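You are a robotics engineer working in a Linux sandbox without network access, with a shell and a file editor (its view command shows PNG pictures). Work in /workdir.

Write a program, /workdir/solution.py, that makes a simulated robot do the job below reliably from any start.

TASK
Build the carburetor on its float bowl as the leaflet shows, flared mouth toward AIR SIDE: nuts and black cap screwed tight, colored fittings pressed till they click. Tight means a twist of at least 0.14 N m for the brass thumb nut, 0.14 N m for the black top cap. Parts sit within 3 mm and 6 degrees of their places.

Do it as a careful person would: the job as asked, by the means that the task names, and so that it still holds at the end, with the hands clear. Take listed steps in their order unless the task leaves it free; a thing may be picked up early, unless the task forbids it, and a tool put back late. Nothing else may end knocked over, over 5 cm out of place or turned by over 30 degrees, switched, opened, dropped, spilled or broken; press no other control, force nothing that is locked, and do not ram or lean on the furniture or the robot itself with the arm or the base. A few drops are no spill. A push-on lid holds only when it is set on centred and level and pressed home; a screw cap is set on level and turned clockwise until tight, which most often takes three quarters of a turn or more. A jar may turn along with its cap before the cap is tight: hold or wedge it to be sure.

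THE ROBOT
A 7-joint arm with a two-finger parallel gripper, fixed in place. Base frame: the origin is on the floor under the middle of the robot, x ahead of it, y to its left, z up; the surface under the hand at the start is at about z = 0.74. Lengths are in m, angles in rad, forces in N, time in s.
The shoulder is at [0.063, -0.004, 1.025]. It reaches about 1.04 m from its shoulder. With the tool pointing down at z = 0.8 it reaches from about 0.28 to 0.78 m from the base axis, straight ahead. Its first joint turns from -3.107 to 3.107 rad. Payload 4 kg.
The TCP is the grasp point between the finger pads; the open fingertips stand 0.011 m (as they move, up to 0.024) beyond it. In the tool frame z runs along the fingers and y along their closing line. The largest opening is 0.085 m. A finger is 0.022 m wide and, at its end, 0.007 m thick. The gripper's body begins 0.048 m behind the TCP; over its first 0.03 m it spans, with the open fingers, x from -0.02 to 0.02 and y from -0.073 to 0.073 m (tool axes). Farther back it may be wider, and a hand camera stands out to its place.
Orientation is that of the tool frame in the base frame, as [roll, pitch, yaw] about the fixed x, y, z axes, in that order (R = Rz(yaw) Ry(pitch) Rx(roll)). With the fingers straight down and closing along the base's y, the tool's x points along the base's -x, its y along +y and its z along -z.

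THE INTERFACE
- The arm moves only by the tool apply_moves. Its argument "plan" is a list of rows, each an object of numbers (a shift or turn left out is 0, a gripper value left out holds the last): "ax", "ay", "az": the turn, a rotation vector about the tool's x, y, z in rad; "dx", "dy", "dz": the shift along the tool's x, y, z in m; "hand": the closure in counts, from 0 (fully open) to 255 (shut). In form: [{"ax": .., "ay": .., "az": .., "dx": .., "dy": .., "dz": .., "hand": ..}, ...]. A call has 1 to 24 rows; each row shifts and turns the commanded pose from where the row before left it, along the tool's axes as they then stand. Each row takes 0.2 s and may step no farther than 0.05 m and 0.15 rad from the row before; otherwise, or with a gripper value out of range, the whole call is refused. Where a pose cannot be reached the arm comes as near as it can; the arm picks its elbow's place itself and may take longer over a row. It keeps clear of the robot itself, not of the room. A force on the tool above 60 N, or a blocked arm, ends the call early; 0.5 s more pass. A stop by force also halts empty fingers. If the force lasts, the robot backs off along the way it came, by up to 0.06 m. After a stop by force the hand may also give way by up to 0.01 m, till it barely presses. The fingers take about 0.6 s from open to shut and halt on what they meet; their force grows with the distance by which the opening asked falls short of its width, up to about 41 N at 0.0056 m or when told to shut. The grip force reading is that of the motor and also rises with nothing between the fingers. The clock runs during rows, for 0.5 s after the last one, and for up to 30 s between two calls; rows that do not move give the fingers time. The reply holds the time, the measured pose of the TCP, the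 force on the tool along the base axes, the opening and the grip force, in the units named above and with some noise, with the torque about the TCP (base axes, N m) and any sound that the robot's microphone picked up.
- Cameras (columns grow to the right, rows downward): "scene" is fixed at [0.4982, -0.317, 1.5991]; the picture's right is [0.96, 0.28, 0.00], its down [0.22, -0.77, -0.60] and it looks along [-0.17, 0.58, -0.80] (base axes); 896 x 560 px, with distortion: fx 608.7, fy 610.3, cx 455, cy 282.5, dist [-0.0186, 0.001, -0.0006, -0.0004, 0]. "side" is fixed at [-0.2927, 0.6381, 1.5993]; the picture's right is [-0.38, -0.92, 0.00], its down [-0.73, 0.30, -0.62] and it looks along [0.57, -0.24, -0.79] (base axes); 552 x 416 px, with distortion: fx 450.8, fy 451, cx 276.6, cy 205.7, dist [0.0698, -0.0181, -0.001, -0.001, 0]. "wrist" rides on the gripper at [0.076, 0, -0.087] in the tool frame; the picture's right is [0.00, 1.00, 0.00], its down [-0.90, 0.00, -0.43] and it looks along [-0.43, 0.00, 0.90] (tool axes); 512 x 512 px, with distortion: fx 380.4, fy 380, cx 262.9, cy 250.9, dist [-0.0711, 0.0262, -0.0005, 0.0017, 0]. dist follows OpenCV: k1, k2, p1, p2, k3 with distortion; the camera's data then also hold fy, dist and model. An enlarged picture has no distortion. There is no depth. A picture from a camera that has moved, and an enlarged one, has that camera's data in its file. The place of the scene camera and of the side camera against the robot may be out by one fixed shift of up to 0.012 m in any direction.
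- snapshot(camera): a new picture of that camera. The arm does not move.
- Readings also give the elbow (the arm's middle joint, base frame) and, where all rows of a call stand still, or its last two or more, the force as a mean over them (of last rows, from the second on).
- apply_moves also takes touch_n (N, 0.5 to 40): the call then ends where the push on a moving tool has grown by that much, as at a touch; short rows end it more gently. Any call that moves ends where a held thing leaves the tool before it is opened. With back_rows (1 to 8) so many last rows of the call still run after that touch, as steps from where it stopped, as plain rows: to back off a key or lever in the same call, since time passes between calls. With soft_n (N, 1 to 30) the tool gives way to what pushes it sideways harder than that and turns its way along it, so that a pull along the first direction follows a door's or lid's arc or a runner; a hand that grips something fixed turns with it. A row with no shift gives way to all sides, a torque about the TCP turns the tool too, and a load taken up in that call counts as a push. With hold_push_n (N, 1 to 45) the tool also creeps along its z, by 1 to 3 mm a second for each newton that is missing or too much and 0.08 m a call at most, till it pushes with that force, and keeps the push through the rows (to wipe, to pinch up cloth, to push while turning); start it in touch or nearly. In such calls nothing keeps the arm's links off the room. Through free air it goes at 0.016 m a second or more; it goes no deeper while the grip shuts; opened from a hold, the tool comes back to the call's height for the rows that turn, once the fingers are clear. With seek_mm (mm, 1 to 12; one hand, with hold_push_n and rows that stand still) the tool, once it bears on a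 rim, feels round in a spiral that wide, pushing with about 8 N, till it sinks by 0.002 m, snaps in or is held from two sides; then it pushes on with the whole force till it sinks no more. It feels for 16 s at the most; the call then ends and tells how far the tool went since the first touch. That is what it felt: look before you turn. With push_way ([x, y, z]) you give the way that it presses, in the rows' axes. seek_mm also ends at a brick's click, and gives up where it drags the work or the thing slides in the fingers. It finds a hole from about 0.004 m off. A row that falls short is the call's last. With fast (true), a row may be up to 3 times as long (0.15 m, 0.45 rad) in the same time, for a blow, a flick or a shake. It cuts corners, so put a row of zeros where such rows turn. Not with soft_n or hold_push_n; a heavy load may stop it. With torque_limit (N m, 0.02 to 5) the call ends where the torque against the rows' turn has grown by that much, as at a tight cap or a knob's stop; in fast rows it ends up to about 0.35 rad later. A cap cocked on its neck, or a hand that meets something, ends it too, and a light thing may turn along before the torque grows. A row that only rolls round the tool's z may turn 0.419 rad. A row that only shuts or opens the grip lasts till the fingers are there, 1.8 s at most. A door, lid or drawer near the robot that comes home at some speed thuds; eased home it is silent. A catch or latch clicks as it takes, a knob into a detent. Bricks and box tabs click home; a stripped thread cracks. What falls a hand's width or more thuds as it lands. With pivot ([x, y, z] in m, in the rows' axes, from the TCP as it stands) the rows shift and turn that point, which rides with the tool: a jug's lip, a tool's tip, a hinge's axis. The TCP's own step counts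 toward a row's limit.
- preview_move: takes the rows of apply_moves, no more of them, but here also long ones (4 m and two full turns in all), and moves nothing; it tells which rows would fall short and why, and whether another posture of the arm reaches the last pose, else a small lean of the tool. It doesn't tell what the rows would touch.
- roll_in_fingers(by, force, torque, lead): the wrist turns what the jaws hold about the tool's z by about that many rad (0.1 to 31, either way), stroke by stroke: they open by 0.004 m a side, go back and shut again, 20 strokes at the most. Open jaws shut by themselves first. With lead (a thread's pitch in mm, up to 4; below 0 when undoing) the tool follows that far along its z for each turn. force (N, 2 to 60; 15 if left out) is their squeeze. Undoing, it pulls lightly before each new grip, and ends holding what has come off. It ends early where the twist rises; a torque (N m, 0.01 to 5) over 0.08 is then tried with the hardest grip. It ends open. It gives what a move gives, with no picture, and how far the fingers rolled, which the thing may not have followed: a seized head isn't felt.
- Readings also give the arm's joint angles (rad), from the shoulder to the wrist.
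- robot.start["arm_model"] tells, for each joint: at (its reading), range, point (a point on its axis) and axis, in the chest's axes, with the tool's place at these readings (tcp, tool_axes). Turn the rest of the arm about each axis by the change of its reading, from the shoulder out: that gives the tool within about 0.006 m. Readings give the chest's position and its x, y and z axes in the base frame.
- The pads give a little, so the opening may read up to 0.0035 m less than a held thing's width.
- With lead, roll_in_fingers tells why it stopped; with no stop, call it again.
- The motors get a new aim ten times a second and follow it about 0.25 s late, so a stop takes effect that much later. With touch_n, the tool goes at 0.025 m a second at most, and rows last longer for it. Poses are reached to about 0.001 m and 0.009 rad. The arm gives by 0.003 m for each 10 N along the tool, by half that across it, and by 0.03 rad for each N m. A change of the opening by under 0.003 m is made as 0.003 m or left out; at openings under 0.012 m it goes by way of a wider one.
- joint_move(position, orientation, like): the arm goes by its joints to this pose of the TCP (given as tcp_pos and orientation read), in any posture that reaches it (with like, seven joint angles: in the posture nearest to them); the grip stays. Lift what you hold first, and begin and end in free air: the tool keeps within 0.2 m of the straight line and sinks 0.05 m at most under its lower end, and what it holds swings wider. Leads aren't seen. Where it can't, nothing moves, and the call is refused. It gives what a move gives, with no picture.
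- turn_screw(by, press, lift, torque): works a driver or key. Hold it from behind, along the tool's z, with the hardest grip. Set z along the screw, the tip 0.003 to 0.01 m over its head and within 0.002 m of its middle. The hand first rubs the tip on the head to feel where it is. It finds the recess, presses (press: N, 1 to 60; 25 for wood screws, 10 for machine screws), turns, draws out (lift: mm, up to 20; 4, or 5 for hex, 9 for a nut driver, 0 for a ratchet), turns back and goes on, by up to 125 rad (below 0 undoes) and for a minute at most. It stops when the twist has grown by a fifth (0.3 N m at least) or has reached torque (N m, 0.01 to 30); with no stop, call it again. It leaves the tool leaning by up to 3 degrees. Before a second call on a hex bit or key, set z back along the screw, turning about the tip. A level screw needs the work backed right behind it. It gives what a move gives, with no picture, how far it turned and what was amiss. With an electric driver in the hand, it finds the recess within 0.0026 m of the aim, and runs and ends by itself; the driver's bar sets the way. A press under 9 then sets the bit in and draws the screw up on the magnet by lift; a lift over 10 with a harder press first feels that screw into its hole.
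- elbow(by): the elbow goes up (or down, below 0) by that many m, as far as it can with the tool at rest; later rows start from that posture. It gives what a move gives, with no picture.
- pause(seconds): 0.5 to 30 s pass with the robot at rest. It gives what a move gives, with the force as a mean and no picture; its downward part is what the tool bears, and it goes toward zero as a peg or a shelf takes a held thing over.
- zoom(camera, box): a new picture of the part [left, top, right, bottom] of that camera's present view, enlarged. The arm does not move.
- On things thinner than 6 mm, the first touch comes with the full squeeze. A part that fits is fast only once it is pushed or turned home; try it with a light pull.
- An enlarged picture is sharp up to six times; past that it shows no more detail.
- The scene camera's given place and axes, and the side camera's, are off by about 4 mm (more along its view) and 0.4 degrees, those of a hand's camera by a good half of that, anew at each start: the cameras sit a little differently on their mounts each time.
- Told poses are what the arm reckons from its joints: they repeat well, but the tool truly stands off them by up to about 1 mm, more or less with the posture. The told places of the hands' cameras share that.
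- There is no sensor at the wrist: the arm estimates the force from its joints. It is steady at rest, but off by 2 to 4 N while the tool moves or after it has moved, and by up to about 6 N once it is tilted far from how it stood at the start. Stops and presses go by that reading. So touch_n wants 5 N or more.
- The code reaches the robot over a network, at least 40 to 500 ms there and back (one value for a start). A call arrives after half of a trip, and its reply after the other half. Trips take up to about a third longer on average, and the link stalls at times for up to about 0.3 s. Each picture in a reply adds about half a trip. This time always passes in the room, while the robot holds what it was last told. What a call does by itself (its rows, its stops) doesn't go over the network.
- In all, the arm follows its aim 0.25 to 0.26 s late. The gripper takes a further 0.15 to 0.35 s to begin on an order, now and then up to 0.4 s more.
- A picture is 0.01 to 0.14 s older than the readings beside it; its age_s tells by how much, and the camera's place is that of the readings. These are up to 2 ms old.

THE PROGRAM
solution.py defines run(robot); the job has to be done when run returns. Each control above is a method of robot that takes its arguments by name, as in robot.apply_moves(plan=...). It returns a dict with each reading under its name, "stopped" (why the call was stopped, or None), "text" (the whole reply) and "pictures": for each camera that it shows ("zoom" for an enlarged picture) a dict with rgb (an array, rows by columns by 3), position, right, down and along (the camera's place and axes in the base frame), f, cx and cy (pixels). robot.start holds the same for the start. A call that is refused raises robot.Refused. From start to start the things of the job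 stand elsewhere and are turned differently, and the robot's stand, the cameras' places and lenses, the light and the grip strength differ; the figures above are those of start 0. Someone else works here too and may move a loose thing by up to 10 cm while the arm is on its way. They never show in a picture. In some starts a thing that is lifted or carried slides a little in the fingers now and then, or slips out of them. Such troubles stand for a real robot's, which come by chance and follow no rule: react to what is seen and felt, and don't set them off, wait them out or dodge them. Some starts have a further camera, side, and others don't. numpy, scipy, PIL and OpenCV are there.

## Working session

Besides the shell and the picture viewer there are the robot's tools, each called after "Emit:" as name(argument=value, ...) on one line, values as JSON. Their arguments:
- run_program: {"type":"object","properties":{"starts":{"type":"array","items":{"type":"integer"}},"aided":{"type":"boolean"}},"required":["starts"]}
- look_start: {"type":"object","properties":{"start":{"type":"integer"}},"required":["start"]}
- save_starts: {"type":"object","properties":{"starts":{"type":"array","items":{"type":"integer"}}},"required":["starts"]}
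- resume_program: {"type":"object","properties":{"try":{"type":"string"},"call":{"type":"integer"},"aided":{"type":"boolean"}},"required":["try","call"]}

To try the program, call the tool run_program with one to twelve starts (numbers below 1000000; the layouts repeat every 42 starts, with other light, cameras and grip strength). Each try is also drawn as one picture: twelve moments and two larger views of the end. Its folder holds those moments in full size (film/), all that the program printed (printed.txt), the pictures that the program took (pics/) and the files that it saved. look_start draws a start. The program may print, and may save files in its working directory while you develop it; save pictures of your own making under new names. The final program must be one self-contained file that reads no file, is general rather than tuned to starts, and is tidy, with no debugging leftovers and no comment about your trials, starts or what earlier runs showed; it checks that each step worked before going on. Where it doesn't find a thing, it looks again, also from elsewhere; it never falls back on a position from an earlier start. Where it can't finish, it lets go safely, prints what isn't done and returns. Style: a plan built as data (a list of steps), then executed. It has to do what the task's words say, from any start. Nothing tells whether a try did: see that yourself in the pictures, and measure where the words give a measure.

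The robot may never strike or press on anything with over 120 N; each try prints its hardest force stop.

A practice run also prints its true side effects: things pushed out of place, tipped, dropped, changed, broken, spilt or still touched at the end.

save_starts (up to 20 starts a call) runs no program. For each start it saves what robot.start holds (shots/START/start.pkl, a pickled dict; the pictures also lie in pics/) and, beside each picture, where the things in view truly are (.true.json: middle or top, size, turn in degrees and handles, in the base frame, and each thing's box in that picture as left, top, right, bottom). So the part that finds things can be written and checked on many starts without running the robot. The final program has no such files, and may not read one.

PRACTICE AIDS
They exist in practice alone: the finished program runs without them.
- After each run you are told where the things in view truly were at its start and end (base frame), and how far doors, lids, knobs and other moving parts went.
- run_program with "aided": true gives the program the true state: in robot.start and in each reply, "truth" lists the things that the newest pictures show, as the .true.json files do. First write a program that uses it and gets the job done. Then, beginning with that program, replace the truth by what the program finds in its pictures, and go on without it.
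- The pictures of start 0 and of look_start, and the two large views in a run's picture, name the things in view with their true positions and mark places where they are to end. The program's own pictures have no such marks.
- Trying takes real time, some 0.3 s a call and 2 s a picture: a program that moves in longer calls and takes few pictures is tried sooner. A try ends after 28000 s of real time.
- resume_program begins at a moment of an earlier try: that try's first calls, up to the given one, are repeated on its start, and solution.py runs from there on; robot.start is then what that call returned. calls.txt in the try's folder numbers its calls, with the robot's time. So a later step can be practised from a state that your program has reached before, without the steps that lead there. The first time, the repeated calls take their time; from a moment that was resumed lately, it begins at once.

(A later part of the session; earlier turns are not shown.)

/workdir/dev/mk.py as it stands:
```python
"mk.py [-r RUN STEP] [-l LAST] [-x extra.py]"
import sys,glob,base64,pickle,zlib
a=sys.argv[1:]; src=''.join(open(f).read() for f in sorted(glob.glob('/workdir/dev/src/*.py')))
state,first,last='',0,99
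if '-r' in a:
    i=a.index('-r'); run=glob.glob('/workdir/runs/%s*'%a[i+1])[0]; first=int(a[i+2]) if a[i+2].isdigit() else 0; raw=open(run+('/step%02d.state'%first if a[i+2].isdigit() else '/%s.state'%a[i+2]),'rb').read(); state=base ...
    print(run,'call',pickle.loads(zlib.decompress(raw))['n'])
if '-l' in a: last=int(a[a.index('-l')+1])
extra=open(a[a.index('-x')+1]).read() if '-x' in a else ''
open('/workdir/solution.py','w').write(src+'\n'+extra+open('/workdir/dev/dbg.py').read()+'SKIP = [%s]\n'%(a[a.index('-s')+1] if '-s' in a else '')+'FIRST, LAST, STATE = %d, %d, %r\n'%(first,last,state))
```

View /workdir/runs/049_start148/film.png

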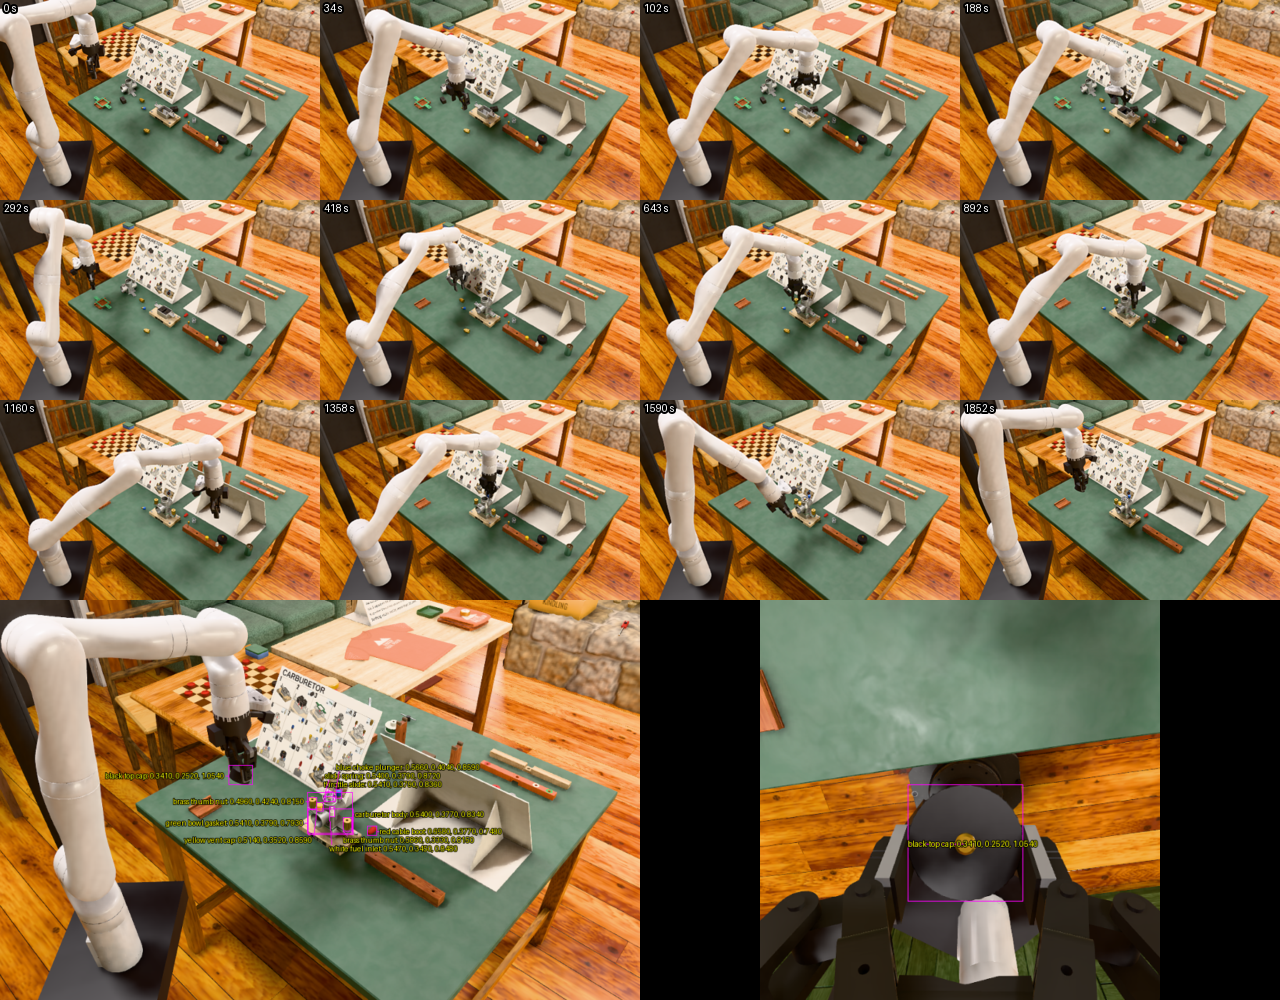

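```bash
cd /workdir; ls runs/049_start148 runs/049_start148/film; tail -25 runs/049_start148/calls.txt | cut -c1-260; cat dev/dbg.py; cat dev/tower.py
```

```text
runs/049_start148:
calls.txt
film
film.png
pics
printed.txt
solution.py

runs/049_start148/film:
00_0s.png
01_34s.png
02_102s.png
03_188s.png
04_292s.png
05_418s.png
06_643s.png
07_892s.png
08_1160s.png
09_1358s.png
10_1590s.png
11_1852s.png
959 1790.3 s zoom
960 1800.8 s joint_move
961 1800.9 s zoom
962 1809.8 s joint_move
963 1809.8 s zoom
964 1815.8 s apply_moves
965 1818.8 s joint_move
966 1819.9 s joint_move
967 1820.0 s zoom
968 1821.0 s apply_moves
969 1825.0 s apply_moves
970 1825.1 s zoom
971 1826.5 s apply_moves
972 1827.5 s apply_moves
973 1829.3 s apply_moves
974 1829.3 s zoom
975 1831.6 s apply_moves
976 1834.0 s apply_moves
977 1836.3 s apply_moves
978 1838.7 s apply_moves
979 1840.2 s apply_moves
980 1842.6 s apply_moves
981 1844.6 s apply_moves
982 1846.8 s apply_moves
983 1851.6 s joint_move


# ======== development harness
import pickle, base64, zlib, traceback, os, time
np.set_printoptions(precision=1, suppress=True, linewidth=200)
LOG = open('log.txt', 'w')
import builtins
def log(*a): builtins.print(*a, file=LOG, flush=True)
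KN = {k.name: k for k in list(globals().values()) if isinstance(k, Kind)}
SN = {id(k.shape): k.name.split()[-1] if k is not CAP else 'topcap' for k in KN.values()}
class Tap:
    def __init__(s, robot, start=None, n=0): s.r = robot; s.start = start or robot.start; s.Refused = robot.Refused; s.n = n; s.truth = []; s.pics = 0
    def __getattr__(s, name):
        def call(**kw):
            t0 = time.time()
            try: r = getattr(s.r, name)(**kw)
            except s.Refused as e: log('  - %s REFUSED %s' % (name, str(e)[:150]), np.array(kw.get('like', [])), BB.arm.joints); raise
            s.n += 1; w = WALL.setdefault(name, [0, 0, 0]); w[0] += 1; w[1] += time.time() - t0; w[2] += len(r.get('pictures') or ())
            if r.get('truth'): s.truth = r['truth']
            if name in ('zoom', 'snapshot'): return r
            o = {k: v for k, v in kw.items() if k not in ('plan', 'position', 'orientation', 'like')}
            if 'plan' in kw: o['n'] = len(kw['plan']); o.update({'hand': kw['plan'][0]['hand']} if 'hand' in kw['plan'][0] else {})
            extra = {k: v for k, v in r.items() if k not in KNOWN and not k.startswith('stopped')}
            log('  %d %s %s z=%.1f F=%s tz=%.3f w=%.1f g=%.0f %s %s' % (s.n, name[:5], o, (r['tcp_pos'][2] - .74) * 1000, np.array(r['ft_force']), r['torque'][2], r['gripper_width'] * 1000, r['grasp_force'], (r['stopped'] or '').replace('the force on the tool changed by as much as was asked','TOUCH').split('; the commanded')[0][:140], extra or ''))
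            return r
        return call
KNOWN = {'stopped', 'text', 'time', 'tcp_pos', 'orientation', 'ft_force', 'torque', 'gripper_width', 'grasp_force', 'joint angles', 'elbow', 'pictures', 'truth', 'chest position', 'chest axes', 'mean force', "joints allow a turn about the tool's z of"}
_fit, _look, _spot = fit, Camera.look, Scene.spot
FITS = []; WALL = {}; T0 = time.time()
def look(self, *a, **k):
    v = _look(self, *a, **k); v.n = TAP.n; v.truth = TAP.truth; return v
Camera.look = look
def fit(shape, T, views, *a, **k):
    R, m = _fit(shape, T, views, *a, **k)
    FITS.append((TAP.n, SN.get(id(shape)), T, R, float(m), [(getattr(v, 'n', -1), v.pose) for v in views])); return R, m
import re
Finder.note = lambda self, *w: log('#', re.sub(r'np.float\d+\(([^)]*)\)', r'\1', ' '.join('%.2f' % x if isinstance(x, (float, np.floating)) else str(x) for x in w)))
def save(b, name):
    st = dict(n=TAP.n, held=b.held and b.scene.things.index(b.held), things=[(t.kind.name, t.pose, t.score, t.loose) for t in b.scene.things], scene={k: v for k, v in vars(b.scene).items() if k != 'things'},
              cam={k: v for k, v in vars(b.camera).items() if k not in ('arm', 'first')}, arm={k: v for k, v in vars(b.arm).items() if k not in ('robot', 'reply')},
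              own={k: v for k, v in vars(b).items() if k not in ('robot', 'arm', 'scene', 'camera', 'planner', 'held') and isinstance(v, (int, float, str, np.ndarray, np.floating, type(None)))},
              start={k: ({c: {q: (x[:, :, :] * 0 if q == 'rgb' else x) for q, x in p.items()} for c, p in v.items()} if k == 'pictures' else v) for k, v in TAP.start.items() if k != 'truth'})
    open(name + '.state', 'wb').write(zlib.compress(pickle.dumps(st)))
def tell(b, kind):
    B = b.scene.the(BOWL).pose
    for t in TAP.truth:
        if t['name'].split()[-1] == kind.name.split()[-1] and norm(np.array(t['centre']) - B[:3, 3]) < .2:
            log('# truth', t['name'], put(inv(B), t['centre'])[:2] / MM, 'z', [round((z - .74) * 1000) for z in t['foot_top_z']], 'tilt', t['tilt'], *(['yaw %.1f' % ((t['yaw'] - heading_of(B[:3, 0]) / DEG + 90) % 180 - 90)] if kind.sides else ['yaw %.0f bowl %.0f' % (t['yaw'], heading_of(B[:3, 0]) / DEG)] if kind in (NUT, CAP) else []))
_do, _survey = Builder.do, Builder.survey
def do(self, step, *a, **k):
    n = PLAN.index(step)
    if n < FIRST or n in SKIP: return
    log('==', n, step.name, 'call', TAP.n, 'cpu %.0f' % time.process_time(), 'wall %.0f' % (time.time() - T0)); save(self, 'step%02d' % n)
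    if n > LAST: raise SystemError('end of test')
    try: return _do(self, step, *a, **k)
    finally: tell(self, step.kind)
def survey(self):
    global BB; BB = self
    if not STATE:
        _survey(self); B = inv(self.scene.the(BOWL).pose)
        log('error', self.camera.error * 1000, 'table %.4f' % self.scene.table, 'clutter', len(self.scene.clutter))
        for t in self.scene.things: log('thing', t.kind.name, '%.2f' % t.score, put(B, t.middle) / MM, 'up %.1f' % t.pose[2, 2], '%.0f' % (heading_of((B @ t.pose)[:3, 0]) / DEG))
        return
    st = ST; self.scene.things = [Thing(KN[k], *r) for k, *r in st['things']]
    vars(self.scene).update(st['scene']); vars(self.camera).update(st['cam']); vars(self.arm).update(st['arm']); vars(self).update(st['own'])
    self.held = None if st.get('held') is None else self.scene.things[st['held']]
    if 'experiment' in globals(): experiment(self); raise SystemError
Builder.do, Builder.survey = do, survey
_mh = Builder.measure_hold
def measure_hold(self, view):
    _mh(self, view); p = self.held
    c = [t for t in view.truth if t['name'].split()[-1] == p.kind.name.split()[-1] and norm(np.array(t['centre']) - p.middle) < .04]
    if c:
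        m = (p.corners.min(0) + p.corners.max(0)) / 2; e = (m - c[0]['centre']) / MM
        log('#   err', e, 'tilt %.0f/%.0f' % (between(p.pose[:3, 2], Z) / DEG, c[0]['tilt']), '!!' if norm(e) > 2.5 else '')
Builder.measure_hold = measure_hold
_br = Builder.bear_round
def bear_round(self, seat, *a):
    aim = self.arm.aim; self.camera.look(self.held.corners); self.arm.aim = aim; tell(self, NUT); _br(self, seat, *a)
Builder.bear_round = bear_round
_line_up = Builder.line_up
def line_up(self, place):
    r = _line_up(self, place); self.seat_ = r[0]; save(self, 'line%d' % TAP.n); return r
Builder.line_up = line_up
_run = run
def run(robot):
    global TAP, ST
    ST = pickle.loads(zlib.decompress(base64.b64decode(STATE))) if STATE else None
    TAP = Tap(robot, ST and ST['start'], ST['n'] if ST else 0)
    try: _run(TAP)
    except SystemError: pass
    except Exception: log(traceback.format_exc()); print(traceback.format_exc()[-300:])
    pickle.dump(FITS, open('fits.pkl', 'wb')); log('cpu %.0f' % time.process_time(), 'calls', TAP.n, 'wall %.0f' % (time.time() - T0), {k: np.round(v) for k, v in WALL.items()})
"tower.py RUNDIR x y : the wrist pictures that look at the tower from close by, late in the run"
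import sys, glob, json, numpy as np, cv2
run, x, y = sys.argv[1], float(sys.argv[2]), float(sys.argv[3])
P = np.array([x, y, 0.875]); out = []
for f in sorted(glob.glob(run + '/pics/*zoom*.png'), key=lambda f: int(f.split('/')[-1].split('_')[0])):
    j = json.load(open(f[:-4] + '.json')); d = P - j['position']
    u, v, w = d @ j['right'], d @ j['down'], d @ j['along']
    im = cv2.imread(f); px, py = j['f'] * u / w + j['cx'], j['f'] * v / w + j['cy']
    if 0 < w < .3 and .2 * im.shape[1] < px < .8 * im.shape[1] and .1 * im.shape[0] < py < .9 * im.shape[0]:
        r = int(j['f'] * .035 / w); c = cv2.getRectSubPix(im, (2 * r, 2 * r), (px, py)); c = cv2.resize(c, (200, 200), interpolation=cv2.INTER_AREA)
        cv2.putText(c, f.split('/')[-1][:4], (3, 14), 0, .5, (0, 255, 255), 1); out.append(c)
out = out[-int(sys.argv[5]):][:int(sys.argv[6])]
cv2.imwrite(sys.argv[4], np.hstack(out))
```

```bash
cd /workdir; python3 dev/tower.py runs/049_start154 0.505 0.414 dev/a.png 22 8; python3 dev/tower.py runs/049_start154 0.505 0.414 dev/b.png 14 8; python3 -c "
import cv2,numpy as np
a=cv2.imread('dev/a.png');b=cv2.imread('dev/b.png');cv2.imwrite('dev/a.png',np.vstack([a,b]))"; tail -5 runs/049_start154/printed.txt; wc -l runs/049_start15[345]/calls.txt
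```

```text
Done: slide in the tower
Done: needle in the slide
Done: spring in the slide
Done: black cap on the tower
Done: red boot on the cap
 1267 runs/049_start153/calls.txt
 1006 runs/049_start154/calls.txt
 1028 runs/049_start155/calls.txt
 3301 total
```

View /workdir/dev/a.png

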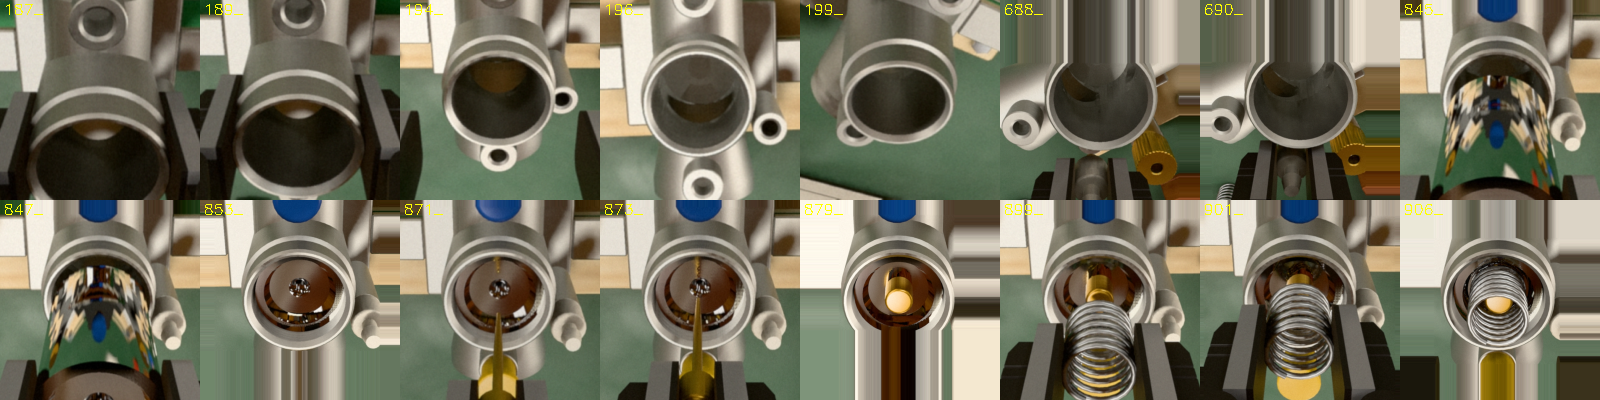

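```bash
cd /workdir; cat dev/src/50_scene.py; cat dev/src/40_view.py
```

```text
# ---------------------------------------------------------- what stands where

FARTHEST = 1.0


def grown(mask, pixels):
    size = 2 * max(int(round(pixels)), 1) + 1
    return cv2.dilate(mask.astype(np.uint8), cv2.getStructuringElement(cv2.MORPH_ELLIPSE, (size, size))) > 0


def explained(view, things):
    """The pixels that show these things or the hand."""
    known = view.blind > 0
    for thing in things:
        shape, depth = thing.kind.shape, view.depth(thing.middle)
        beyond_frame = (abs(view.pixels(thing.middle) - view.size / 2) - view.size / 2).max()
        if depth > 0.03 and beyond_frame < 2 * shape.reach * view.focal / depth:
            layer = view.draw(shape, thing.pose)
            known |= grown(layer > 0, max(3 * MM, 0.04 * shape.reach) * view.focal / depth) & np.any(
                [view.colours[colour] for colour in shape.colours if colour in view.colours], axis=0)
            if not any(colour in ("teak", "wood") for colour in shape.colours):
                known |= grown(layer > 0, 2 * MM * view.focal / depth)
    return known


class Outline:
    """Compares a kind's coloured outline with one spot of a picture."""

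    def __init__(self, view, kind, point, play, others):
        self.shape = kind.shape
        radius = 1.15 * self.shape.reach + play
        count = int(np.clip(2 * radius / (0.8 * MM), 64, 160))
        self.view, self.pixel = view.patch(point, radius, count), 2 * radius / count
        self.play = max(int(play / self.pixel), 1)
        self.free = ~explained(self.view, others)
        self.masks = {number + 1: self.view.colours[colour] & self.free
                      for number, colour in enumerate(self.shape.colours) if colour in self.view.colours}

    def match(self, T):
        """How well it matches at best near this pose (0 to 1), the share of it in sight, and the pixel of its middle."""
        def overlap(mask, stencil):
            inner = stencil[self.play:-self.play, self.play:-self.play]
            return cv2.matchTemplate(mask.astype(np.float32), inner.astype(np.float32), cv2.TM_CCORR)

        layer = self.view.draw(self.shape, T)
        inside = np.isin(layer, list(self.masks))
        rim = grown(inside, max(4 * MM, 0.15 * self.shape.reach) / self.pixel) & (layer == 0)
        hit = sum(overlap(mask, layer == number) for number, mask in self.masks.items())
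        sight, whole = overlap(self.free, inside), inside.sum() + 1
        score = hit / (0.7 * sight + 0.3 * whole + overlap(np.any(list(self.masks.values()), axis=0), rim))
        row, column = np.unravel_index(score.argmax(), score.shape)
        return score[row, column], sight[row, column] / whole, self.view.pixels(put(T, self.shape.middle)) + (column, row) - self.play

    def settle(self, T):
        """The score and the pose of the best match, with the thing shifted on its level."""
        score, _, pixel = self.match(T)
        middle = put(T, self.shape.middle)
        return score, shift(self.view.ground(pixel, middle[2]) - middle) @ T


def swung(T, shape, angle):
    """The pose turned about the upright through the shape's middle."""
    return about(put(T, shape.middle), Z, angle) @ T


class Scene:
    """The table, which lies at or near the given point, the things known on it, and points on whatever else stands there."""

    def __init__(self, near):
        self.near, self.table, self.things = near, 0.74, []
        self.top, self.clutter = np.zeros((0, 3)), np.zeros((0, 3))

    def the(self, kind):
        return next((thing for thing in self.things if thing.kind is kind), None)

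    def others(self, thing):
        return [other for other in self.things if other is not thing]

    def loose_at(self, thing):
        return [other for other in self.things if other.loose and norm((other.middle - thing.middle)[:2]) < 12 * MM]

    def enter(self, thing):
        """Add a thing, in place of any loose one that was thought to be there."""
        self.things = [other for other in self.things if other not in self.loose_at(thing)] + [thing]

    @contextmanager
    def supposing(self, thing):
        things = self.things
        self.enter(thing)
        try:
            yield
        finally:
            self.things = things

    def hole(self, number):
        rack = self.the(RACK)
        return put(rack.pose, np.array([RACK_HOLES[number], 0, RACK_TOP]) * MM)

    def on_table(self, points, margin=0.0):
        planes = ConvexHull(self.top[:, :2]).equations
        return (points[..., :2] @ planes[:, :2].T + planes[:, 2]).max(-1) < -margin

    def find_table(self, views):
        """Take the nearest green patch of the table's level for its top; gives the top's tone in these views."""
        cells = grid(np.arange(-1.2, 1.2, 0.02), np.arange(-1.2, 1.2, 0.02), [self.table])
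        tints = np.array([[view.sample(view.tint[..., k] * (view.blind == 0), view.pixels(cells)) for view in views]
                          for k in range(3)])
        red, blue, light = tints
        green = (red < -0.04) & (-0.55 < blue) & (blue < 0) & (light > 3.8)
        patches = ndimage.label(ndimage.binary_opening(green.any(0).reshape(120, 120)))[0].ravel()
        if not patches.any():
            raise Trouble("no table is in sight")
        nearness = np.exp(-(norm((cells - self.near)[:, :2]) / 0.3) ** 2)
        top = patches == 1 + np.bincount(patches, nearness)[1:].argmax()
        self.top = np.unique(np.vstack([self.top, cells[top]]), axis=0)
        return np.median(tints[:, green & top], axis=1)

    def seeds(self, view, kind, others):
        """Pixels amid blobs of the kind's colour that lie on the table, the likeliest first."""
        known = explained(view, others)
        mask = view.colours[kind.colour] & ~known
        if kind is STAND:
            places = grid(*[np.arange(-FARTHEST, FARTHEST, 0.12)] * 2, [self.table + kind.shape.middle[2]])
            found = view.pixels(places[self.on_table(places, -0.05)])
            return found[view.sample(cv2.blur(mask.astype(np.float32), (15, 15)), found) > 0.5]
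        pixel = view.depth(view.ground(view.size / 2, self.table)) / view.focal
        own = 1 + kind.shape.colours.index(kind.colour)
        sample = view.patch(view.ground(view.size / 2, self.table), kind.shape.reach * 1.5, 64)
        area = (sample.draw(kind.shape, shift(view.ground(view.size / 2, self.table)) @ kind.rests[0]) == own).mean()
        area *= (3 * kind.shape.reach / pixel) ** 2
        near, wide = (2 * int(n * kind.shape.reach / pixel) + 1 for n in (0.75, 1.5))
        ground = cv2.blur((view.colours["table"] | known & (view.blind == 0)).astype(np.float32), (wide + 8, wide + 8))
        blobs, seeds = ndimage.label(mask & ~view.colours["table"])[0], []
        apart = (blobs > 0) & (np.bincount(blobs.ravel())[blobs] < near ** 2 * 2)
        for layer in (apart, mask):
            amount = cv2.GaussianBlur(cv2.blur(layer.astype(np.float32), (near, near)), (0, 0), near / 6) * near ** 2
            peaks = (amount == cv2.dilate(amount, np.ones((near, near)))) & (amount > 0.08 * area) & (ground > 0.3)
            found = np.argwhere(peaks)[np.argsort(-np.minimum(amount[peaks] / area, 0.5) - ground[peaks]), ::-1]
            places = view.ground(found, self.table + kind.shape.middle[2])
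            found = found[self.on_table(places, -0.02) & (norm(places[:, :2]) < FARTHEST)][:6]
            seeds += [pixel for pixel in found if all(norm(pixel - other) > near / 4 for other in seeds)]
        return seeds

    def poses_at(self, view, pixel, kind):
        """The rests that a thing can have with its middle at this pixel, and whether it is free to shift there."""
        poses = []
        for support in (0, CRADLE_TOP * MM) if kind is GASKET else (0,):
            for rest in kind.rests:
                middle = view.ground(pixel, self.table + support + put(rest, kind.shape.middle)[2])
                if support or not any(fixed.kind in (BOWL, RACK, CRADLE) and fixed.covers(middle) for fixed in self.things):
                    poses.append(shift((*middle[:2], self.table + support)) @ rest)
        for number in range(len(RACK_HOLES)) if kind.peg and self.the(RACK) else ():
            T = shift(self.hole(number) - kind.peg * MM * Z)
            head = put(T, kind.shape.middle * 1.4)
            if norm(view.ground(pixel, head[2]) - head) < 20 * MM:
                poses.append(T)
        return poses

    def match_at(self, view, pixel, kind, others):
        """The best pose for each way to rest at this pixel, as things with their scores."""
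        shape, found = kind.shape, []
        for T in self.poses_at(view, pixel, kind):
            play = 4 * MM + (0 if kind.peg and T[2, 2] > 0.99 else 0.5 * shape.reach)
            rounds = [np.arange(0, 180 if kind.sides == 2 else 360, 15), (-10, -5, 0, 5, 10), (-3, 0, 3)]
            for angles in [(0,)] if kind.sides == 0 and abs(T[2, 2]) > 0.99 else rounds:
                outline = Outline(view, kind, put(T, shape.middle), play, others)
                score, T = max((outline.settle(swung(T, shape, angle * DEG)) for angle in angles), key=lambda pair: pair[0])
                play = max(0.4 * play, 3 * MM)
            found.append(Thing(kind, T, score))
        return found

    def spot(self, kind, views, others):
        """Likely places of a thing of this kind, the best first."""
        found, tried = [], []
        seeds = [(view, pixel) for view in views for pixel in self.seeds(view, kind, others)]
        for view, pixel in sorted(seeds, key=lambda seed: norm(seed[1] - seed[0].size * (0.5, 0.4))):
            place = view.ground(pixel, self.table + kind.shape.middle[2])
            if sum(norm(place - earlier) < 0.6 * kind.shape.reach for earlier in tried) < 2:
                tried.append(place)
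                found += [thing for thing in self.match_at(view, pixel, kind, others) if thing.score > 0.25]
        found = sorted(found, key=lambda thing: -thing.score)[:20]
        for thing in found:
            thing.score = self.likeness(thing, views, others)
        return sorted(found, key=lambda thing: -thing.score)

    def likeness(self, thing, views, others):
        """How well the views that show its place agree with a thing (0 to 1)."""
        total, weights = 0, 0.1
        for view in views:
            if view.depth(thing.middle) > 0.05 and (abs(view.pixels(thing.middle) / view.size - 0.5) < 0.5).all():
                score, sight, _ = Outline(view, thing.kind, thing.middle, 3 * MM, others).match(thing.pose)
                total, weights = total + sight ** 2 * score, weights + sight ** 2
        return total / weights

    def find_stand(self, views, steady):
        """A leaflet stand whose edges show in the steady views and which covers no bare table, or None."""
        found = []
        for guess in self.spot(STAND, views, self.things)[:6:2]:
            for aside, angle in ((0, 0), (80, 0), (-80, 0), (0, 15), (0, -15)):
                T, met = fit(STAND.shape, guess.pose @ shift(aside * MM * X) @ turned(Z, angle * DEG), steady,
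                             (30, 30, 0, 0, 0, 5), reaches=(30, 30, 20, 20, 10, 10, 5, 3, 2))
                bare = np.concatenate([view.colours["no paper"][(view.draw(STAND.shape, T) > 0) & (view.blind == 0)]
                                       for view in steady])
                found.append(Thing(STAND, T, met - 10 * bare.sum() / (len(bare) + 1), False))
        return max((stand for stand in found if stand.score > 0.45), key=lambda stand: stand.score, default=None)

    def carve(self, views):
        """Keep as clutter the space over the table that no view shows to be free."""
        cell = 10 * MM
        low, high = self.top.min(0), self.top.max(0)
        axes = np.arange(low[0], high[0], cell), np.arange(low[1], high[1], cell), self.table + np.arange(cell / 2, 0.34, cell)
        points = grid(*axes)
        left = np.flatnonzero(np.repeat(self.on_table(points[::len(axes[2])], 0.02), len(axes[2])))
        for view, doubt in views:
            free = view.colours["table"] & (view.blind == 0)
            for thing in self.things:
                free |= grown(view.draw(thing.kind.shape, thing.pose), doubt * view.focal / max(view.depth(thing.middle), 0.2))
            free = cv2.morphologyEx(free.astype(np.uint8), cv2.MORPH_CLOSE, np.ones((2, 2))) & (view.blind == 0)
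            room = view.sample(cv2.distanceTransform(free, cv2.DIST_L2, 3), view.pixels(points[left]))
            left = left[room * view.depth(points[left]) / view.focal < doubt]
        solid = np.zeros([len(axis) for axis in axes], bool)
        solid.flat[left] = True
        solid = np.logical_and.accumulate(solid, axis=2)
        self.clutter = points[(solid & ~ndimage.binary_erosion(solid)).ravel()]


# ----------------------------------------------------------------- pictures

class View:
    """A picture without distortion, with its camera's pose and what the hand hides in it."""

    def __init__(self, picture):
        self.rgb, self.focal, self.centre = picture["rgb"], picture["f"], np.array([picture["cx"], picture["cy"]])
        if picture.get("dist") is not None:
            lens = np.array([[self.focal, 0, picture["cx"]], [0, picture["fy"], picture["cy"]], [0, 0, 1]])
            plain = lens.copy()
            plain[1, 1] = self.focal
            self.rgb = cv2.undistort(self.rgb, lens, np.array(picture["dist"], float), None, plain)
        axes = Rotation.from_matrix(np.array([picture["right"], picture["down"], picture["along"]]).T)
        self.told = self.pose = pose(axes.as_matrix(), picture["position"])
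        self.size = np.array(self.rgb.shape[1::-1])
        self.blind, self.tone = np.zeros(self.rgb.shape[:2], np.uint8), np.zeros(3)
        if picture.get("dist") is not None:
            self.blind[~self.rgb.any(2) & ~np.pad(np.ones(self.size[::-1] - 40, bool), 20)] = 1

    @cached_property
    def smooth(self):
        return cv2.GaussianBlur(self.rgb.astype(np.float32), (0, 0), 0.7)

    @cached_property
    def tint(self):
        """Redness, blueness and lightness of each pixel."""
        red, green, blue = np.log(self.smooth + 10).transpose(2, 0, 1)
        return np.dstack([red - green, blue - green, green])

    @cached_property
    def colours(self):
        """Which pixels can be of which colour, judged against the table's tone."""
        red, blue, light = (self.tint - self.tone).transpose(2, 0, 1)
        mint = (red - 0.3 * light < -0.3) & (blue < 0.1)
        table = (red < 0.1) & (blue < 0.2) & ~mint
        return {"table": table, "mint": mint, "blue": blue > 0.3, "red": (red > 0.95) & (blue > -0.75),
                "teak": (red < 1.05) & (red + 0.15 * np.minimum(blue, 0) > 0.46),
                "brass": (red - 0.1 * np.minimum(blue + 0.3, 0) > 0.15) & (red + 0.1 * blue < 0.48)
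                & (blue + 0.3 * (0.5 - light) < -0.05) & (light > -1.1),
                "wood": (red > 0.24) & (red < 0.5) & (blue < 0.08) & (light > -1.1),
                "steel": (red > 0.08) & (red < 0.36) & (blue > -0.15) & (blue < 0.3) & (light > -1),
                "black": (red > 0.08) & (red < 0.55) & (blue + 0.5 * light > -1.7) & (blue < 0.3) & (light < -0.05)
                & ((blue > -0.1) | (light < -1)),
                "wire": (red > 0.06) & (red < 0.33) & (blue > -0.05) & (blue < 0.3),
                "dusk": red > 0.12, "no paper": table | (red > 0.6) & (light > -0.8)}

    def patch(self, point, radius, count):
        """The part of the picture within radius of a point, count pixels across."""
        part, at = copy(self), self.pixels(point)
        for cached in ("smooth", "tint", "colours"):
            part.__dict__.pop(cached, None)
        scale = count / (2 * radius * self.focal / self.depth(point))
        warp = np.c_[scale * np.eye(2), count / 2 - scale * at]
        rgb = cv2.GaussianBlur(self.rgb, (0, 0), 0.35 / scale) if scale < 0.6 else self.rgb
        part.rgb = cv2.warpAffine(rgb, warp, (count, count), borderMode=cv2.BORDER_REPLICATE)
        part.blind = cv2.warpAffine(self.blind, warp, (count, count), flags=cv2.INTER_NEAREST, borderValue=1)
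        part.focal, part.centre, part.size = scale * self.focal, warp @ (*self.centre, 1), np.array([count, count])
        return part

    def depth(self, points):
        return (points - self.pose[:3, 3]) @ self.pose[:3, 2]

    def pixels(self, points):
        seen = put(inv(self.pose), points)
        return self.focal * seen[..., :2] / np.maximum(seen[..., 2:], 0.005) + self.centre

    def ground(self, pixels, z):
        """Where the rays of these pixels meet the level z."""
        pixels = np.asarray(pixels, float)
        rays = np.concatenate([(pixels - self.centre) / self.focal, np.ones_like(pixels[..., :1])], -1) @ self.pose[:3, :3].T
        return self.pose[:3, 3] + rays * (z - self.pose[2, 3]) / np.minimum(rays[..., 2:], -1e-3)

    def sample(self, layer, pixels, outside=0):
        spot = np.round(pixels).astype(int)
        inside = ((spot >= 2) & (spot < self.size - 2)).all(-1)
        spot = np.clip(spot, 0, self.size - 1)
        return np.where(inside, layer[spot[..., 1], spot[..., 0]], outside)

    def draw(self, shape, T):
        """The shape's picture, as the number of each pixel's colour in shape.colours (0: not there)."""
        layer = np.zeros(self.blind.shape, np.uint8)
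        seen = put(inv(self.pose) @ T, shape.corners)
        at = np.round(8 * (self.focal * seen[:, :2] / np.maximum(seen[:, 2:], 0.005) + self.centre)).astype(np.int32)
        for piece, number in sorted(shape.pieces, key=lambda entry: -seen[entry[0], 2].min()):
            if seen[piece, 2].min() > 0.005:
                cv2.fillConvexPoly(layer, cv2.convexHull(at[piece]), number, shift=3)
        return layer

    def edges_near(self, spots, ways, reach):
        """For each model edge: its normal in the picture, the way to the best edge there, and that edge's weight."""
        at = self.pixels(spots)
        along = unit(self.pixels(spots + 1e-4 * ways) - at)
        normal = along[:, ::-1] * (1, -1)
        reach = max(reach * self.focal / np.median(self.depth(spots)), 2.5)
        gap = max(0.5, reach / 16)
        count = int(reach / gap) + 3
        steps = np.arange(-count, count + 1) * gap
        profile = 0
        for side in (-1.5, 0, 1.5):
            where = ((at + side * along)[:, None] + steps[:, None] * normal[:, None]).astype(np.float32)
            profile = profile + cv2.remap(self.smooth, where, None, cv2.INTER_CUBIC, borderMode=cv2.BORDER_REPLICATE) / 3
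        slope = norm(profile[:, 2:] - profile[:, :-2]) / (2 * gap)
        before, peak, after = slope[:, :-2], slope[:, 1:-1], slope[:, 2:]
        merit = ((peak >= before) & (peak > after)) * np.minimum(peak, 25) ** 0.7 * np.exp(-1.4 * (steps[2:-2] / reach) ** 2)
        best = np.arange(len(spots)), merit.argmax(1)
        between_steps = 0.5 * (before - after)[best] / ((before - 2 * peak + after)[best] - 1e-9)
        way = steps[2:-2][best[1]] + gap * np.clip(between_steps, -1, 1)
        return normal, way, (merit[best] > 0) * np.clip((peak[best] - 1.5) / 6, 0, 1)


def fit(shape, T, views, slack, axes=np.eye(3), screens=(), reaches=(3, 2, 1.5, 1, 0.7, 0.5, 0.5), mount=None):
    """Move a shape till its edges lie on those in the views.

    slack tells how far it may be off along and about the axes (mm, degrees), and screens are
    (shape, pose) pairs that may hide it. A mount (the camera's error as a twist) is improved too.
    In a single view the apparent size is left free, as it tells too little about the distance.
    Returns the pose and the share of the edges that were met.
    """
    frame = pose(axes, put(T, shape.middle))
    local, move, met = inv(frame) @ T, np.zeros(6), []
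    firm = 1 / np.r_[np.maximum(slack, 1e-3) * np.repeat((MM, DEG), 3), np.repeat((3 * MM, 0.3 * DEG), 3), 0.03] ** 2
    for reach in np.array(reaches) * MM:
        A, b, met = np.diag(firm), -firm * np.r_[move, np.zeros(6) if mount is None else mount, 0], []
        for view in views:
            eye = view.pose[:3, 3]
            spots, ways = shape.edges(put(inv(T), eye))
            spots, ways = put(T, spots), ways @ T[:3, :3].T
            shown = view.sample(view.blind, view.pixels(spots), 1) == 0
            for screen, where in screens:
                shown &= ~screen.hides(put(inv(where), spots), put(inv(where), eye))
            if shown.sum() < 8:
                continue
            spots = spots[shown]
            normal, way, weight = view.edges_near(spots, ways[shown], reach)
            seen = put(inv(view.pose), spots)
            pixel = seen[:, 2] / view.focal
            miss, blur = way * pixel, max(0.3 * MM, 0.8 * np.median(pixel))
            pull = np.c_[normal, -(normal * seen[:, :2]).sum(1) / seen[:, 2]]
            push = pull @ view.pose[:3, :3].T @ axes
            arms = put(inv(frame), spots)
            J = np.c_[push, np.cross(arms, push), -pull, -np.cross(seen, pull), (arms * push).sum(1) * (len(views) == 1)]
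            J[:, 6:12] *= mount is not None
            met += list(weight * (abs(miss) < 1.5 * blur))
            weight = weight / (1 + (miss / max(0.3 * reach, 0.6 * blur)) ** 2) * min(1, 40 / len(spots)) / blur ** 2
            A += J.T @ (J * weight[:, None])
            b += J.T @ (weight * miss)
        step = np.linalg.solve(A, b)
        move += step[:6]
        T = frame @ twist(move) @ local
        if mount is not None:
            mount += step[6:12]
            for view in views:
                view.pose = view.told @ twist(mount)
    return T, np.mean(met) if met else 0.0


class Camera:
    """The camera on the hand."""

    def __init__(self, arm):
        self.arm, self.error, self.tone = arm, np.zeros(6), np.zeros(3)
        self.first = View(arm.robot.start["pictures"]["wrist"])
        self.told, self.count = inv(arm.tool) @ self.first.told, 1

    @property
    def mount(self):
        return self.told @ twist(self.error)

    def gaze(self, point, heading, lean, distance):
        """The tool's pose from which the camera looks at a point."""
        axes = pointing(heading, lean)
        return pose(axes, point - axes @ put(self.mount, distance * Z))

    def look(self, points=None, margin=8 * MM):
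        """A picture of the whole view, or an enlarged one round the points."""
        if points is None:
            view = View(self.arm.robot.snapshot(camera="wrist")["pictures"]["wrist"])
        else:
            self.first.pose = self.arm.tool @ self.mount
            at, size = self.first.pixels(points), self.first.size
            side = np.ptp(at, axis=0).max() + 2 * margin * self.first.focal / self.first.depth(points).mean()
            side = int(np.clip(side, size.min() / 6, size.min()))
            left, top = (int(n) for n in np.clip((at.min(0) + at.max(0) - side) / 2, 0, size - side))
            view = View(self.arm.robot.zoom(camera="wrist", box=[left, top, left + side, top + side])["pictures"]["zoom"])
        self.count += 1
        self.told = self.told @ twist(untwist(inv(self.arm.tool @ self.told) @ view.told) / self.count * (self.count < 20))
        view.pose = view.told @ twist(self.error)
        view.tool = self.arm.aim = self.arm.tool = view.told @ inv(self.told)
        view.blind |= view.draw(hand_shape(self.arm.width), view.tool) > 0
        view.tone = self.tone
        return view
```

```bash
cd /workdir; python3 dev/mk.py -s 0,1,4,5,6,7,8,9,10,11 -l 12; cat dev/rl.py dev/dl.py dev/exp/drop.py dev/br.sh
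```

```text
"load a run: views by Tap number"
import glob,pickle,json,zlib,numpy as np,cv2,os,re
exec(''.join(open(f).read() for f in sorted(glob.glob('/workdir/dev/src/*.py'))))
np.set_printoptions(precision=2,suppress=True,linewidth=200)
KN = {k.name: k for k in list(globals().values()) if isinstance(k, Kind)}
class Run:
    def __init__(s,name):
        s.dir=sorted(glob.glob('/workdir/runs/%s*'%name))[0]; s.fits=pickle.load(open(s.dir+'/fits.pkl','rb'))
        s.js={f:json.load(open(f)) for f in glob.glob(s.dir+'/pics/*.json') if 'true' not in f and ('zoom' in f or 'wrist' in f)}
        s.poses={n:P for f in s.fits for n,P in f[5]}
        calls=[l.split() for l in open(s.dir+'/calls.txt') if l[0].isdigit()]
        txt=open(s.dir+'/log.txt').read(); logged={int(x) for x in re.findall(r'^  (\d+) ',txt,re.M)}; last=int(re.findall(r'calls (\d+)',txt)[-1])
        s.shots=[n for n in range(min(logged),last+1) if n not in logged]
        s.files=sorted(glob.glob(s.dir+'/pics/*.png'),key=lambda f:int(os.path.basename(f).split('_')[0]))
        s.files=[f for f in s.files if not os.path.basename(f).startswith('000')]; s.files=s.files[-len(s.shots):]
    def file(s,n): return s.files[s.shots.index(n)-len(s.shots)]
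    def view(s,n):
        f=s.file(n); j=json.load(open(f[:-3]+'json')); j['rgb']=cv2.imread(f)[:,:,::-1].copy(); v=View(j)
        if n in s.poses: v.pose=s.poses[n]
        return v
    def state(s,name): return pickle.loads(zlib.decompress(open(s.dir+'/'+name+'.state','rb').read()))
def overlay(v,shape,T,col=(0,255,255)):
    im=v.rgb[:,:,::-1].copy(); sp,_=shape.edges(put(inv(T),v.pose[:3,3]))
    for p in v.pixels(put(T,sp)): cv2.circle(im,tuple(np.round(p*16).astype(int).tolist()),24,col,-1,cv2.LINE_AA,4)
    return im
"load a drop: state, pictures after it"
from rl import *
class Drop:
    def __init__(s,run,step):
        s.dir=sorted(glob.glob('/workdir/runs/%s*'%run))[0]; txt=open(s.dir+'/log.txt').read()
        blk=[b for b in re.split(r'^== ',txt,flags=re.M)[1:] if int(b.split()[0])==step][0]; s.text=blk[blk.index('# DROP'):]
        ns=[int(x) for x in re.findall(r'^  (\d+) ',s.text,re.M)]; s.n=ns[0]-1; s.last=ns[-1]
        s.st=st=pickle.loads(zlib.decompress(open(s.dir+'/drop%d.state'%s.n,'rb').read()))
        s.scene=Scene(None); vars(s.scene).update(st['scene']); s.scene.things=[Thing(KN[k],*r) for k,*r in st['things']]
        s.part=s.scene.things[st['held']]; s.kind=s.part.kind; s.B=s.scene.the(BOWL).pose
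        logged={int(x) for x in re.findall(r'^  (\d+) ',txt,re.M)}; total=int(re.findall(r'calls (\d+)',txt)[-1]); shots=[n for n in range(1,total+1) if n not in logged]
        files=sorted(glob.glob(s.dir+'/pics/*.png'),key=lambda f:int(os.path.basename(f).split('_')[0])); files=[f for f in files if not os.path.basename(f).startswith('000')]
        s.files=dict(zip(shots,files)); s.ok=len(shots)==len(files); s.shots=[n for n in shots if s.n<n<=s.last+1]
        s.widths={int(a):float(b)/1000 for a,b in re.findall(r'^  (\d+) .* w=(\S+)',txt,re.M)}
        land=re.findall(r'# landed .*? \[(.*?)\] from drop (\S+) z \[(.*?)\] tilt (\S+)',s.text); land=min(land,key=lambda l:float(l[1])) if land else None
        if land: z=np.mean(eval(land[2])); s.true=put(s.B,np.r_[[float(x) for x in land[0].split()],z]*MM); s.tilt=float(land[3])
    def view(s,n):
        f=s.files[n]; j=json.load(open(f[:-3]+'json')); j['rgb']=cv2.imread(f)[:,:,::-1].copy(); v=View(j); c=s.st['cam']
        v.pose=v.told@twist(c['error']); v.tool=v.told@inv(c['told']); v.tone=c['tone']
        v.blind|=v.draw(hand_shape(s.widths[max(k for k in s.widths if k<n)]),v.tool)>0; return v
    def sweep(s,k=0): return [s.view(n) for n in [n for n in s.shots if 'wrist' in s.files[n]][9*k:9*k+9]]
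# ---- drop experiment: every part is dropped once somewhere on its way
_travel, _do0, _inspect, _screw = Builder.travel, Builder.do, Builder.inspect, Builder.screw
DROP = dict(due=False, step=None)
def print(*a): log('# said', *a)
def truth_of(self, part, word):
    self.robot.snapshot(camera='scene'); B = self.scene.the(BOWL).pose
    for t in TAP.truth:
        if t['name'].split()[-1] == part.kind.name.split()[-1] and t['name'].split()[-2:] != (['top', 'cap'] if part.kind is VENT else ['vent', 'cap']):
            log('#', word, t['name'], np.round(put(inv(B), t['centre'])[:2] / MM), 'from drop', np.round(norm((t['centre'] - DROP['at'])[:2]) / MM), 'z', [round((z - .74) * 1000) for z in t['foot_top_z']], 'tilt', t['tilt'])
def travel(self, goal):
    if not (self.held and DROP['due']): return _travel(self, goal)
    DROP['due'] = False; rng = np.random.default_rng(int(abs(TAP.start['pictures']['scene']['position'][0]) * 1e7) + DROP['step'])
    arm, part = self.arm, self.held
    way = self.planner.route(goal, self.hand(), part); f = rng.uniform(*DROP_RANGE); asked = arm.opening
    legs = [len(arm.swing(way[:k + 1])) for k in range(len(way))]; path = arm.swing(way); i = min(int(max(f, 0) * len(path)), len(path) - 1)
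    for T, n in zip(way, legs):
        if n <= i: arm.go(T)
    if f > 0: arm.go(path[i])
    ahead = path[min(i + 2, len(path) - 1)][:3, 3] - arm.aim[:3, 3]; d = arm.aim[:3, :3].T @ (unit(ahead * (1, 1, 0) + 1e-9) * min(norm(ahead), rng.uniform(0, .02))) * (f > 0)
    rows = [dict(dx=d[0], dy=d[1], dz=d[2], hand=round(255 * (1 - min(self.grip + 6 * MM, WIDEST) / WIDEST)))] * 3
    DROP['at'] = put(arm.tool @ inv(self.hold), part.kind.shape.middle)
    arm.read(self.robot.apply_moves(plan=[{k: float(v) if k != 'hand' else v for k, v in r.items()} for r in rows])); arm.aim = arm.tool; arm.jaws(asked); self.robot.pause(seconds=2)
    log('# DROP', part.kind.name, 'f %.2f' % f, 'height %.0f' % ((DROP['at'][2] - .74) / MM), 'at', np.round(put(inv(self.scene.the(BOWL).pose), DROP['at'])[:2] / MM)); truth_of(self, part, 'landed'); save(self, 'drop%d' % TAP.n)
    self.moved('the held thing left the tool')
def do(self, step):
    n = PLAN.index(step); DROP.update(due=n in DROP_STEPS, step=n)
    try: _do0(self, step); log('# RESULT ok', step.name)
    except Trouble as t:
        log('# RESULT FAILED', step.name, t); self.free_hand()
        if step.kind in (BODY, CAP): raise
def screw(self, seat, pitch): return True if self.held.kind is NUT else _screw(self, seat, pitch)
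def inspect(self, part, seat, count): return np.zeros(3) if part.kind is NUT else _inspect(self, part, seat, count)
Builder.travel, Builder.do, Builder.inspect, Builder.screw = travel, do, inspect, screw
DROP_RANGE, DROP_STEPS = (-0.25, 0.9), set(range(14)) - {3}
#!/bin/bash
# brief log
awk '/^# (grasp|over|check|trouble|truth|twist|variant)|^==|^Traceback|Error|^cpu/{print}' $1/log.txt | cut -c1-${2:-110} | awk '/^# (over|twist)/{printf "%s ", $3; next} {print}'
```

Emit:
run_program(starts=[148], aided=true)

```text
start 148: the program ran to its end; ended at 344 s after 134 calls; force stops 0; side effects: carb cap is still touched; picture: runs/050_start148/film.png
truly, at the start (base frame, m): black float middle [0.297, 0.521, 0.752], turned -152.0 degrees; black float middle [0.597, 0.427, 0.752], turned -78.0 degrees; green bowl gasket middle [0.177, 0.502, 0.755], turned -45.0 degrees; carburetor body middle [0.326, 0.631, 0.779], turned -58.0 degrees; throttle slide middle [0.932, 0.101, 0.769], turned 104.0 degrees; brass jet needle middle [0.659, 0.262, 0.778], turned -45.0 degrees; slide spring middle [0.699, 0.332, 0.752], turned 149.0 degrees; brass thumb nut middle [0.442, 0.264, 0.751], turned 150.0 degrees; brass thumb nut middle [0.409, 0.516, 0.751], turned 135.0 degrees; black top cap middle [0.825, 0.188, 0.758], turned -170.0 degrees; red cable boot middle [0.658, 0.377, 0.748], turned -133.0 degrees; blue choke plunger middle [0.42, 0.449, 0.748], turned -96.0 degrees; yellow vent cap middle [0.742, 0.177, 0.773], turned -45.0 degrees; white fuel inlet middle [0.785, 0.135, 0.779], turned -45.0 degrees
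truly, at the end (base frame, m): black float middle [0.297, 0.521, 0.752], turned -152.0 degrees; black float middle [0.597, 0.427, 0.752], turned -78.0 degrees; green bowl gasket middle [0.542, 0.379, 0.793], turned 135.0 degrees; carburetor body middle [0.539, 0.377, 0.834], turned -45.0 degrees; throttle slide middle [0.932, 0.101, 0.769], turned 104.0 degrees; brass jet needle middle [0.659, 0.262, 0.778], turned -45.0 degrees; slide spring middle [0.699, 0.332, 0.752], turned 149.0 degrees; brass thumb nut middle [0.442, 0.264, 0.751], turned 150.0 degrees; brass thumb nut middle [0.409, 0.516, 0.751], turned 135.0 degrees; black top cap middle [0.34, 0.251, 1.053], turned -166.0 degrees; red cable boot middle [0.658, 0.377, 0.748], turned -133.0 degrees; blue choke plunger middle [0.42, 0.449, 0.748], turned -96.0 degrees; yellow vent cap middle [0.742, 0.177, 0.773], turned -45.0 degrees; white fuel inlet middle [0.785, 0.135, 0.779], turned -45.0 degrees
Done: first float on its pin
Done: second float on its pin
Done: gasket over the studs
Done: body over the studs
Done: first thumb nut
Done: second thumb nut
Done: white inlet in the side boss
Done: blue choke in the rear boss
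Done: yellow vent in the front boss
Done: slide in the tower
Done: needle in the slide
Done: spring in the slide
black cap on the tower: no free way for the hand
Stopped: the black top cap could not be mounted. Not done: black cap on the tower; red boot on the cap.
```

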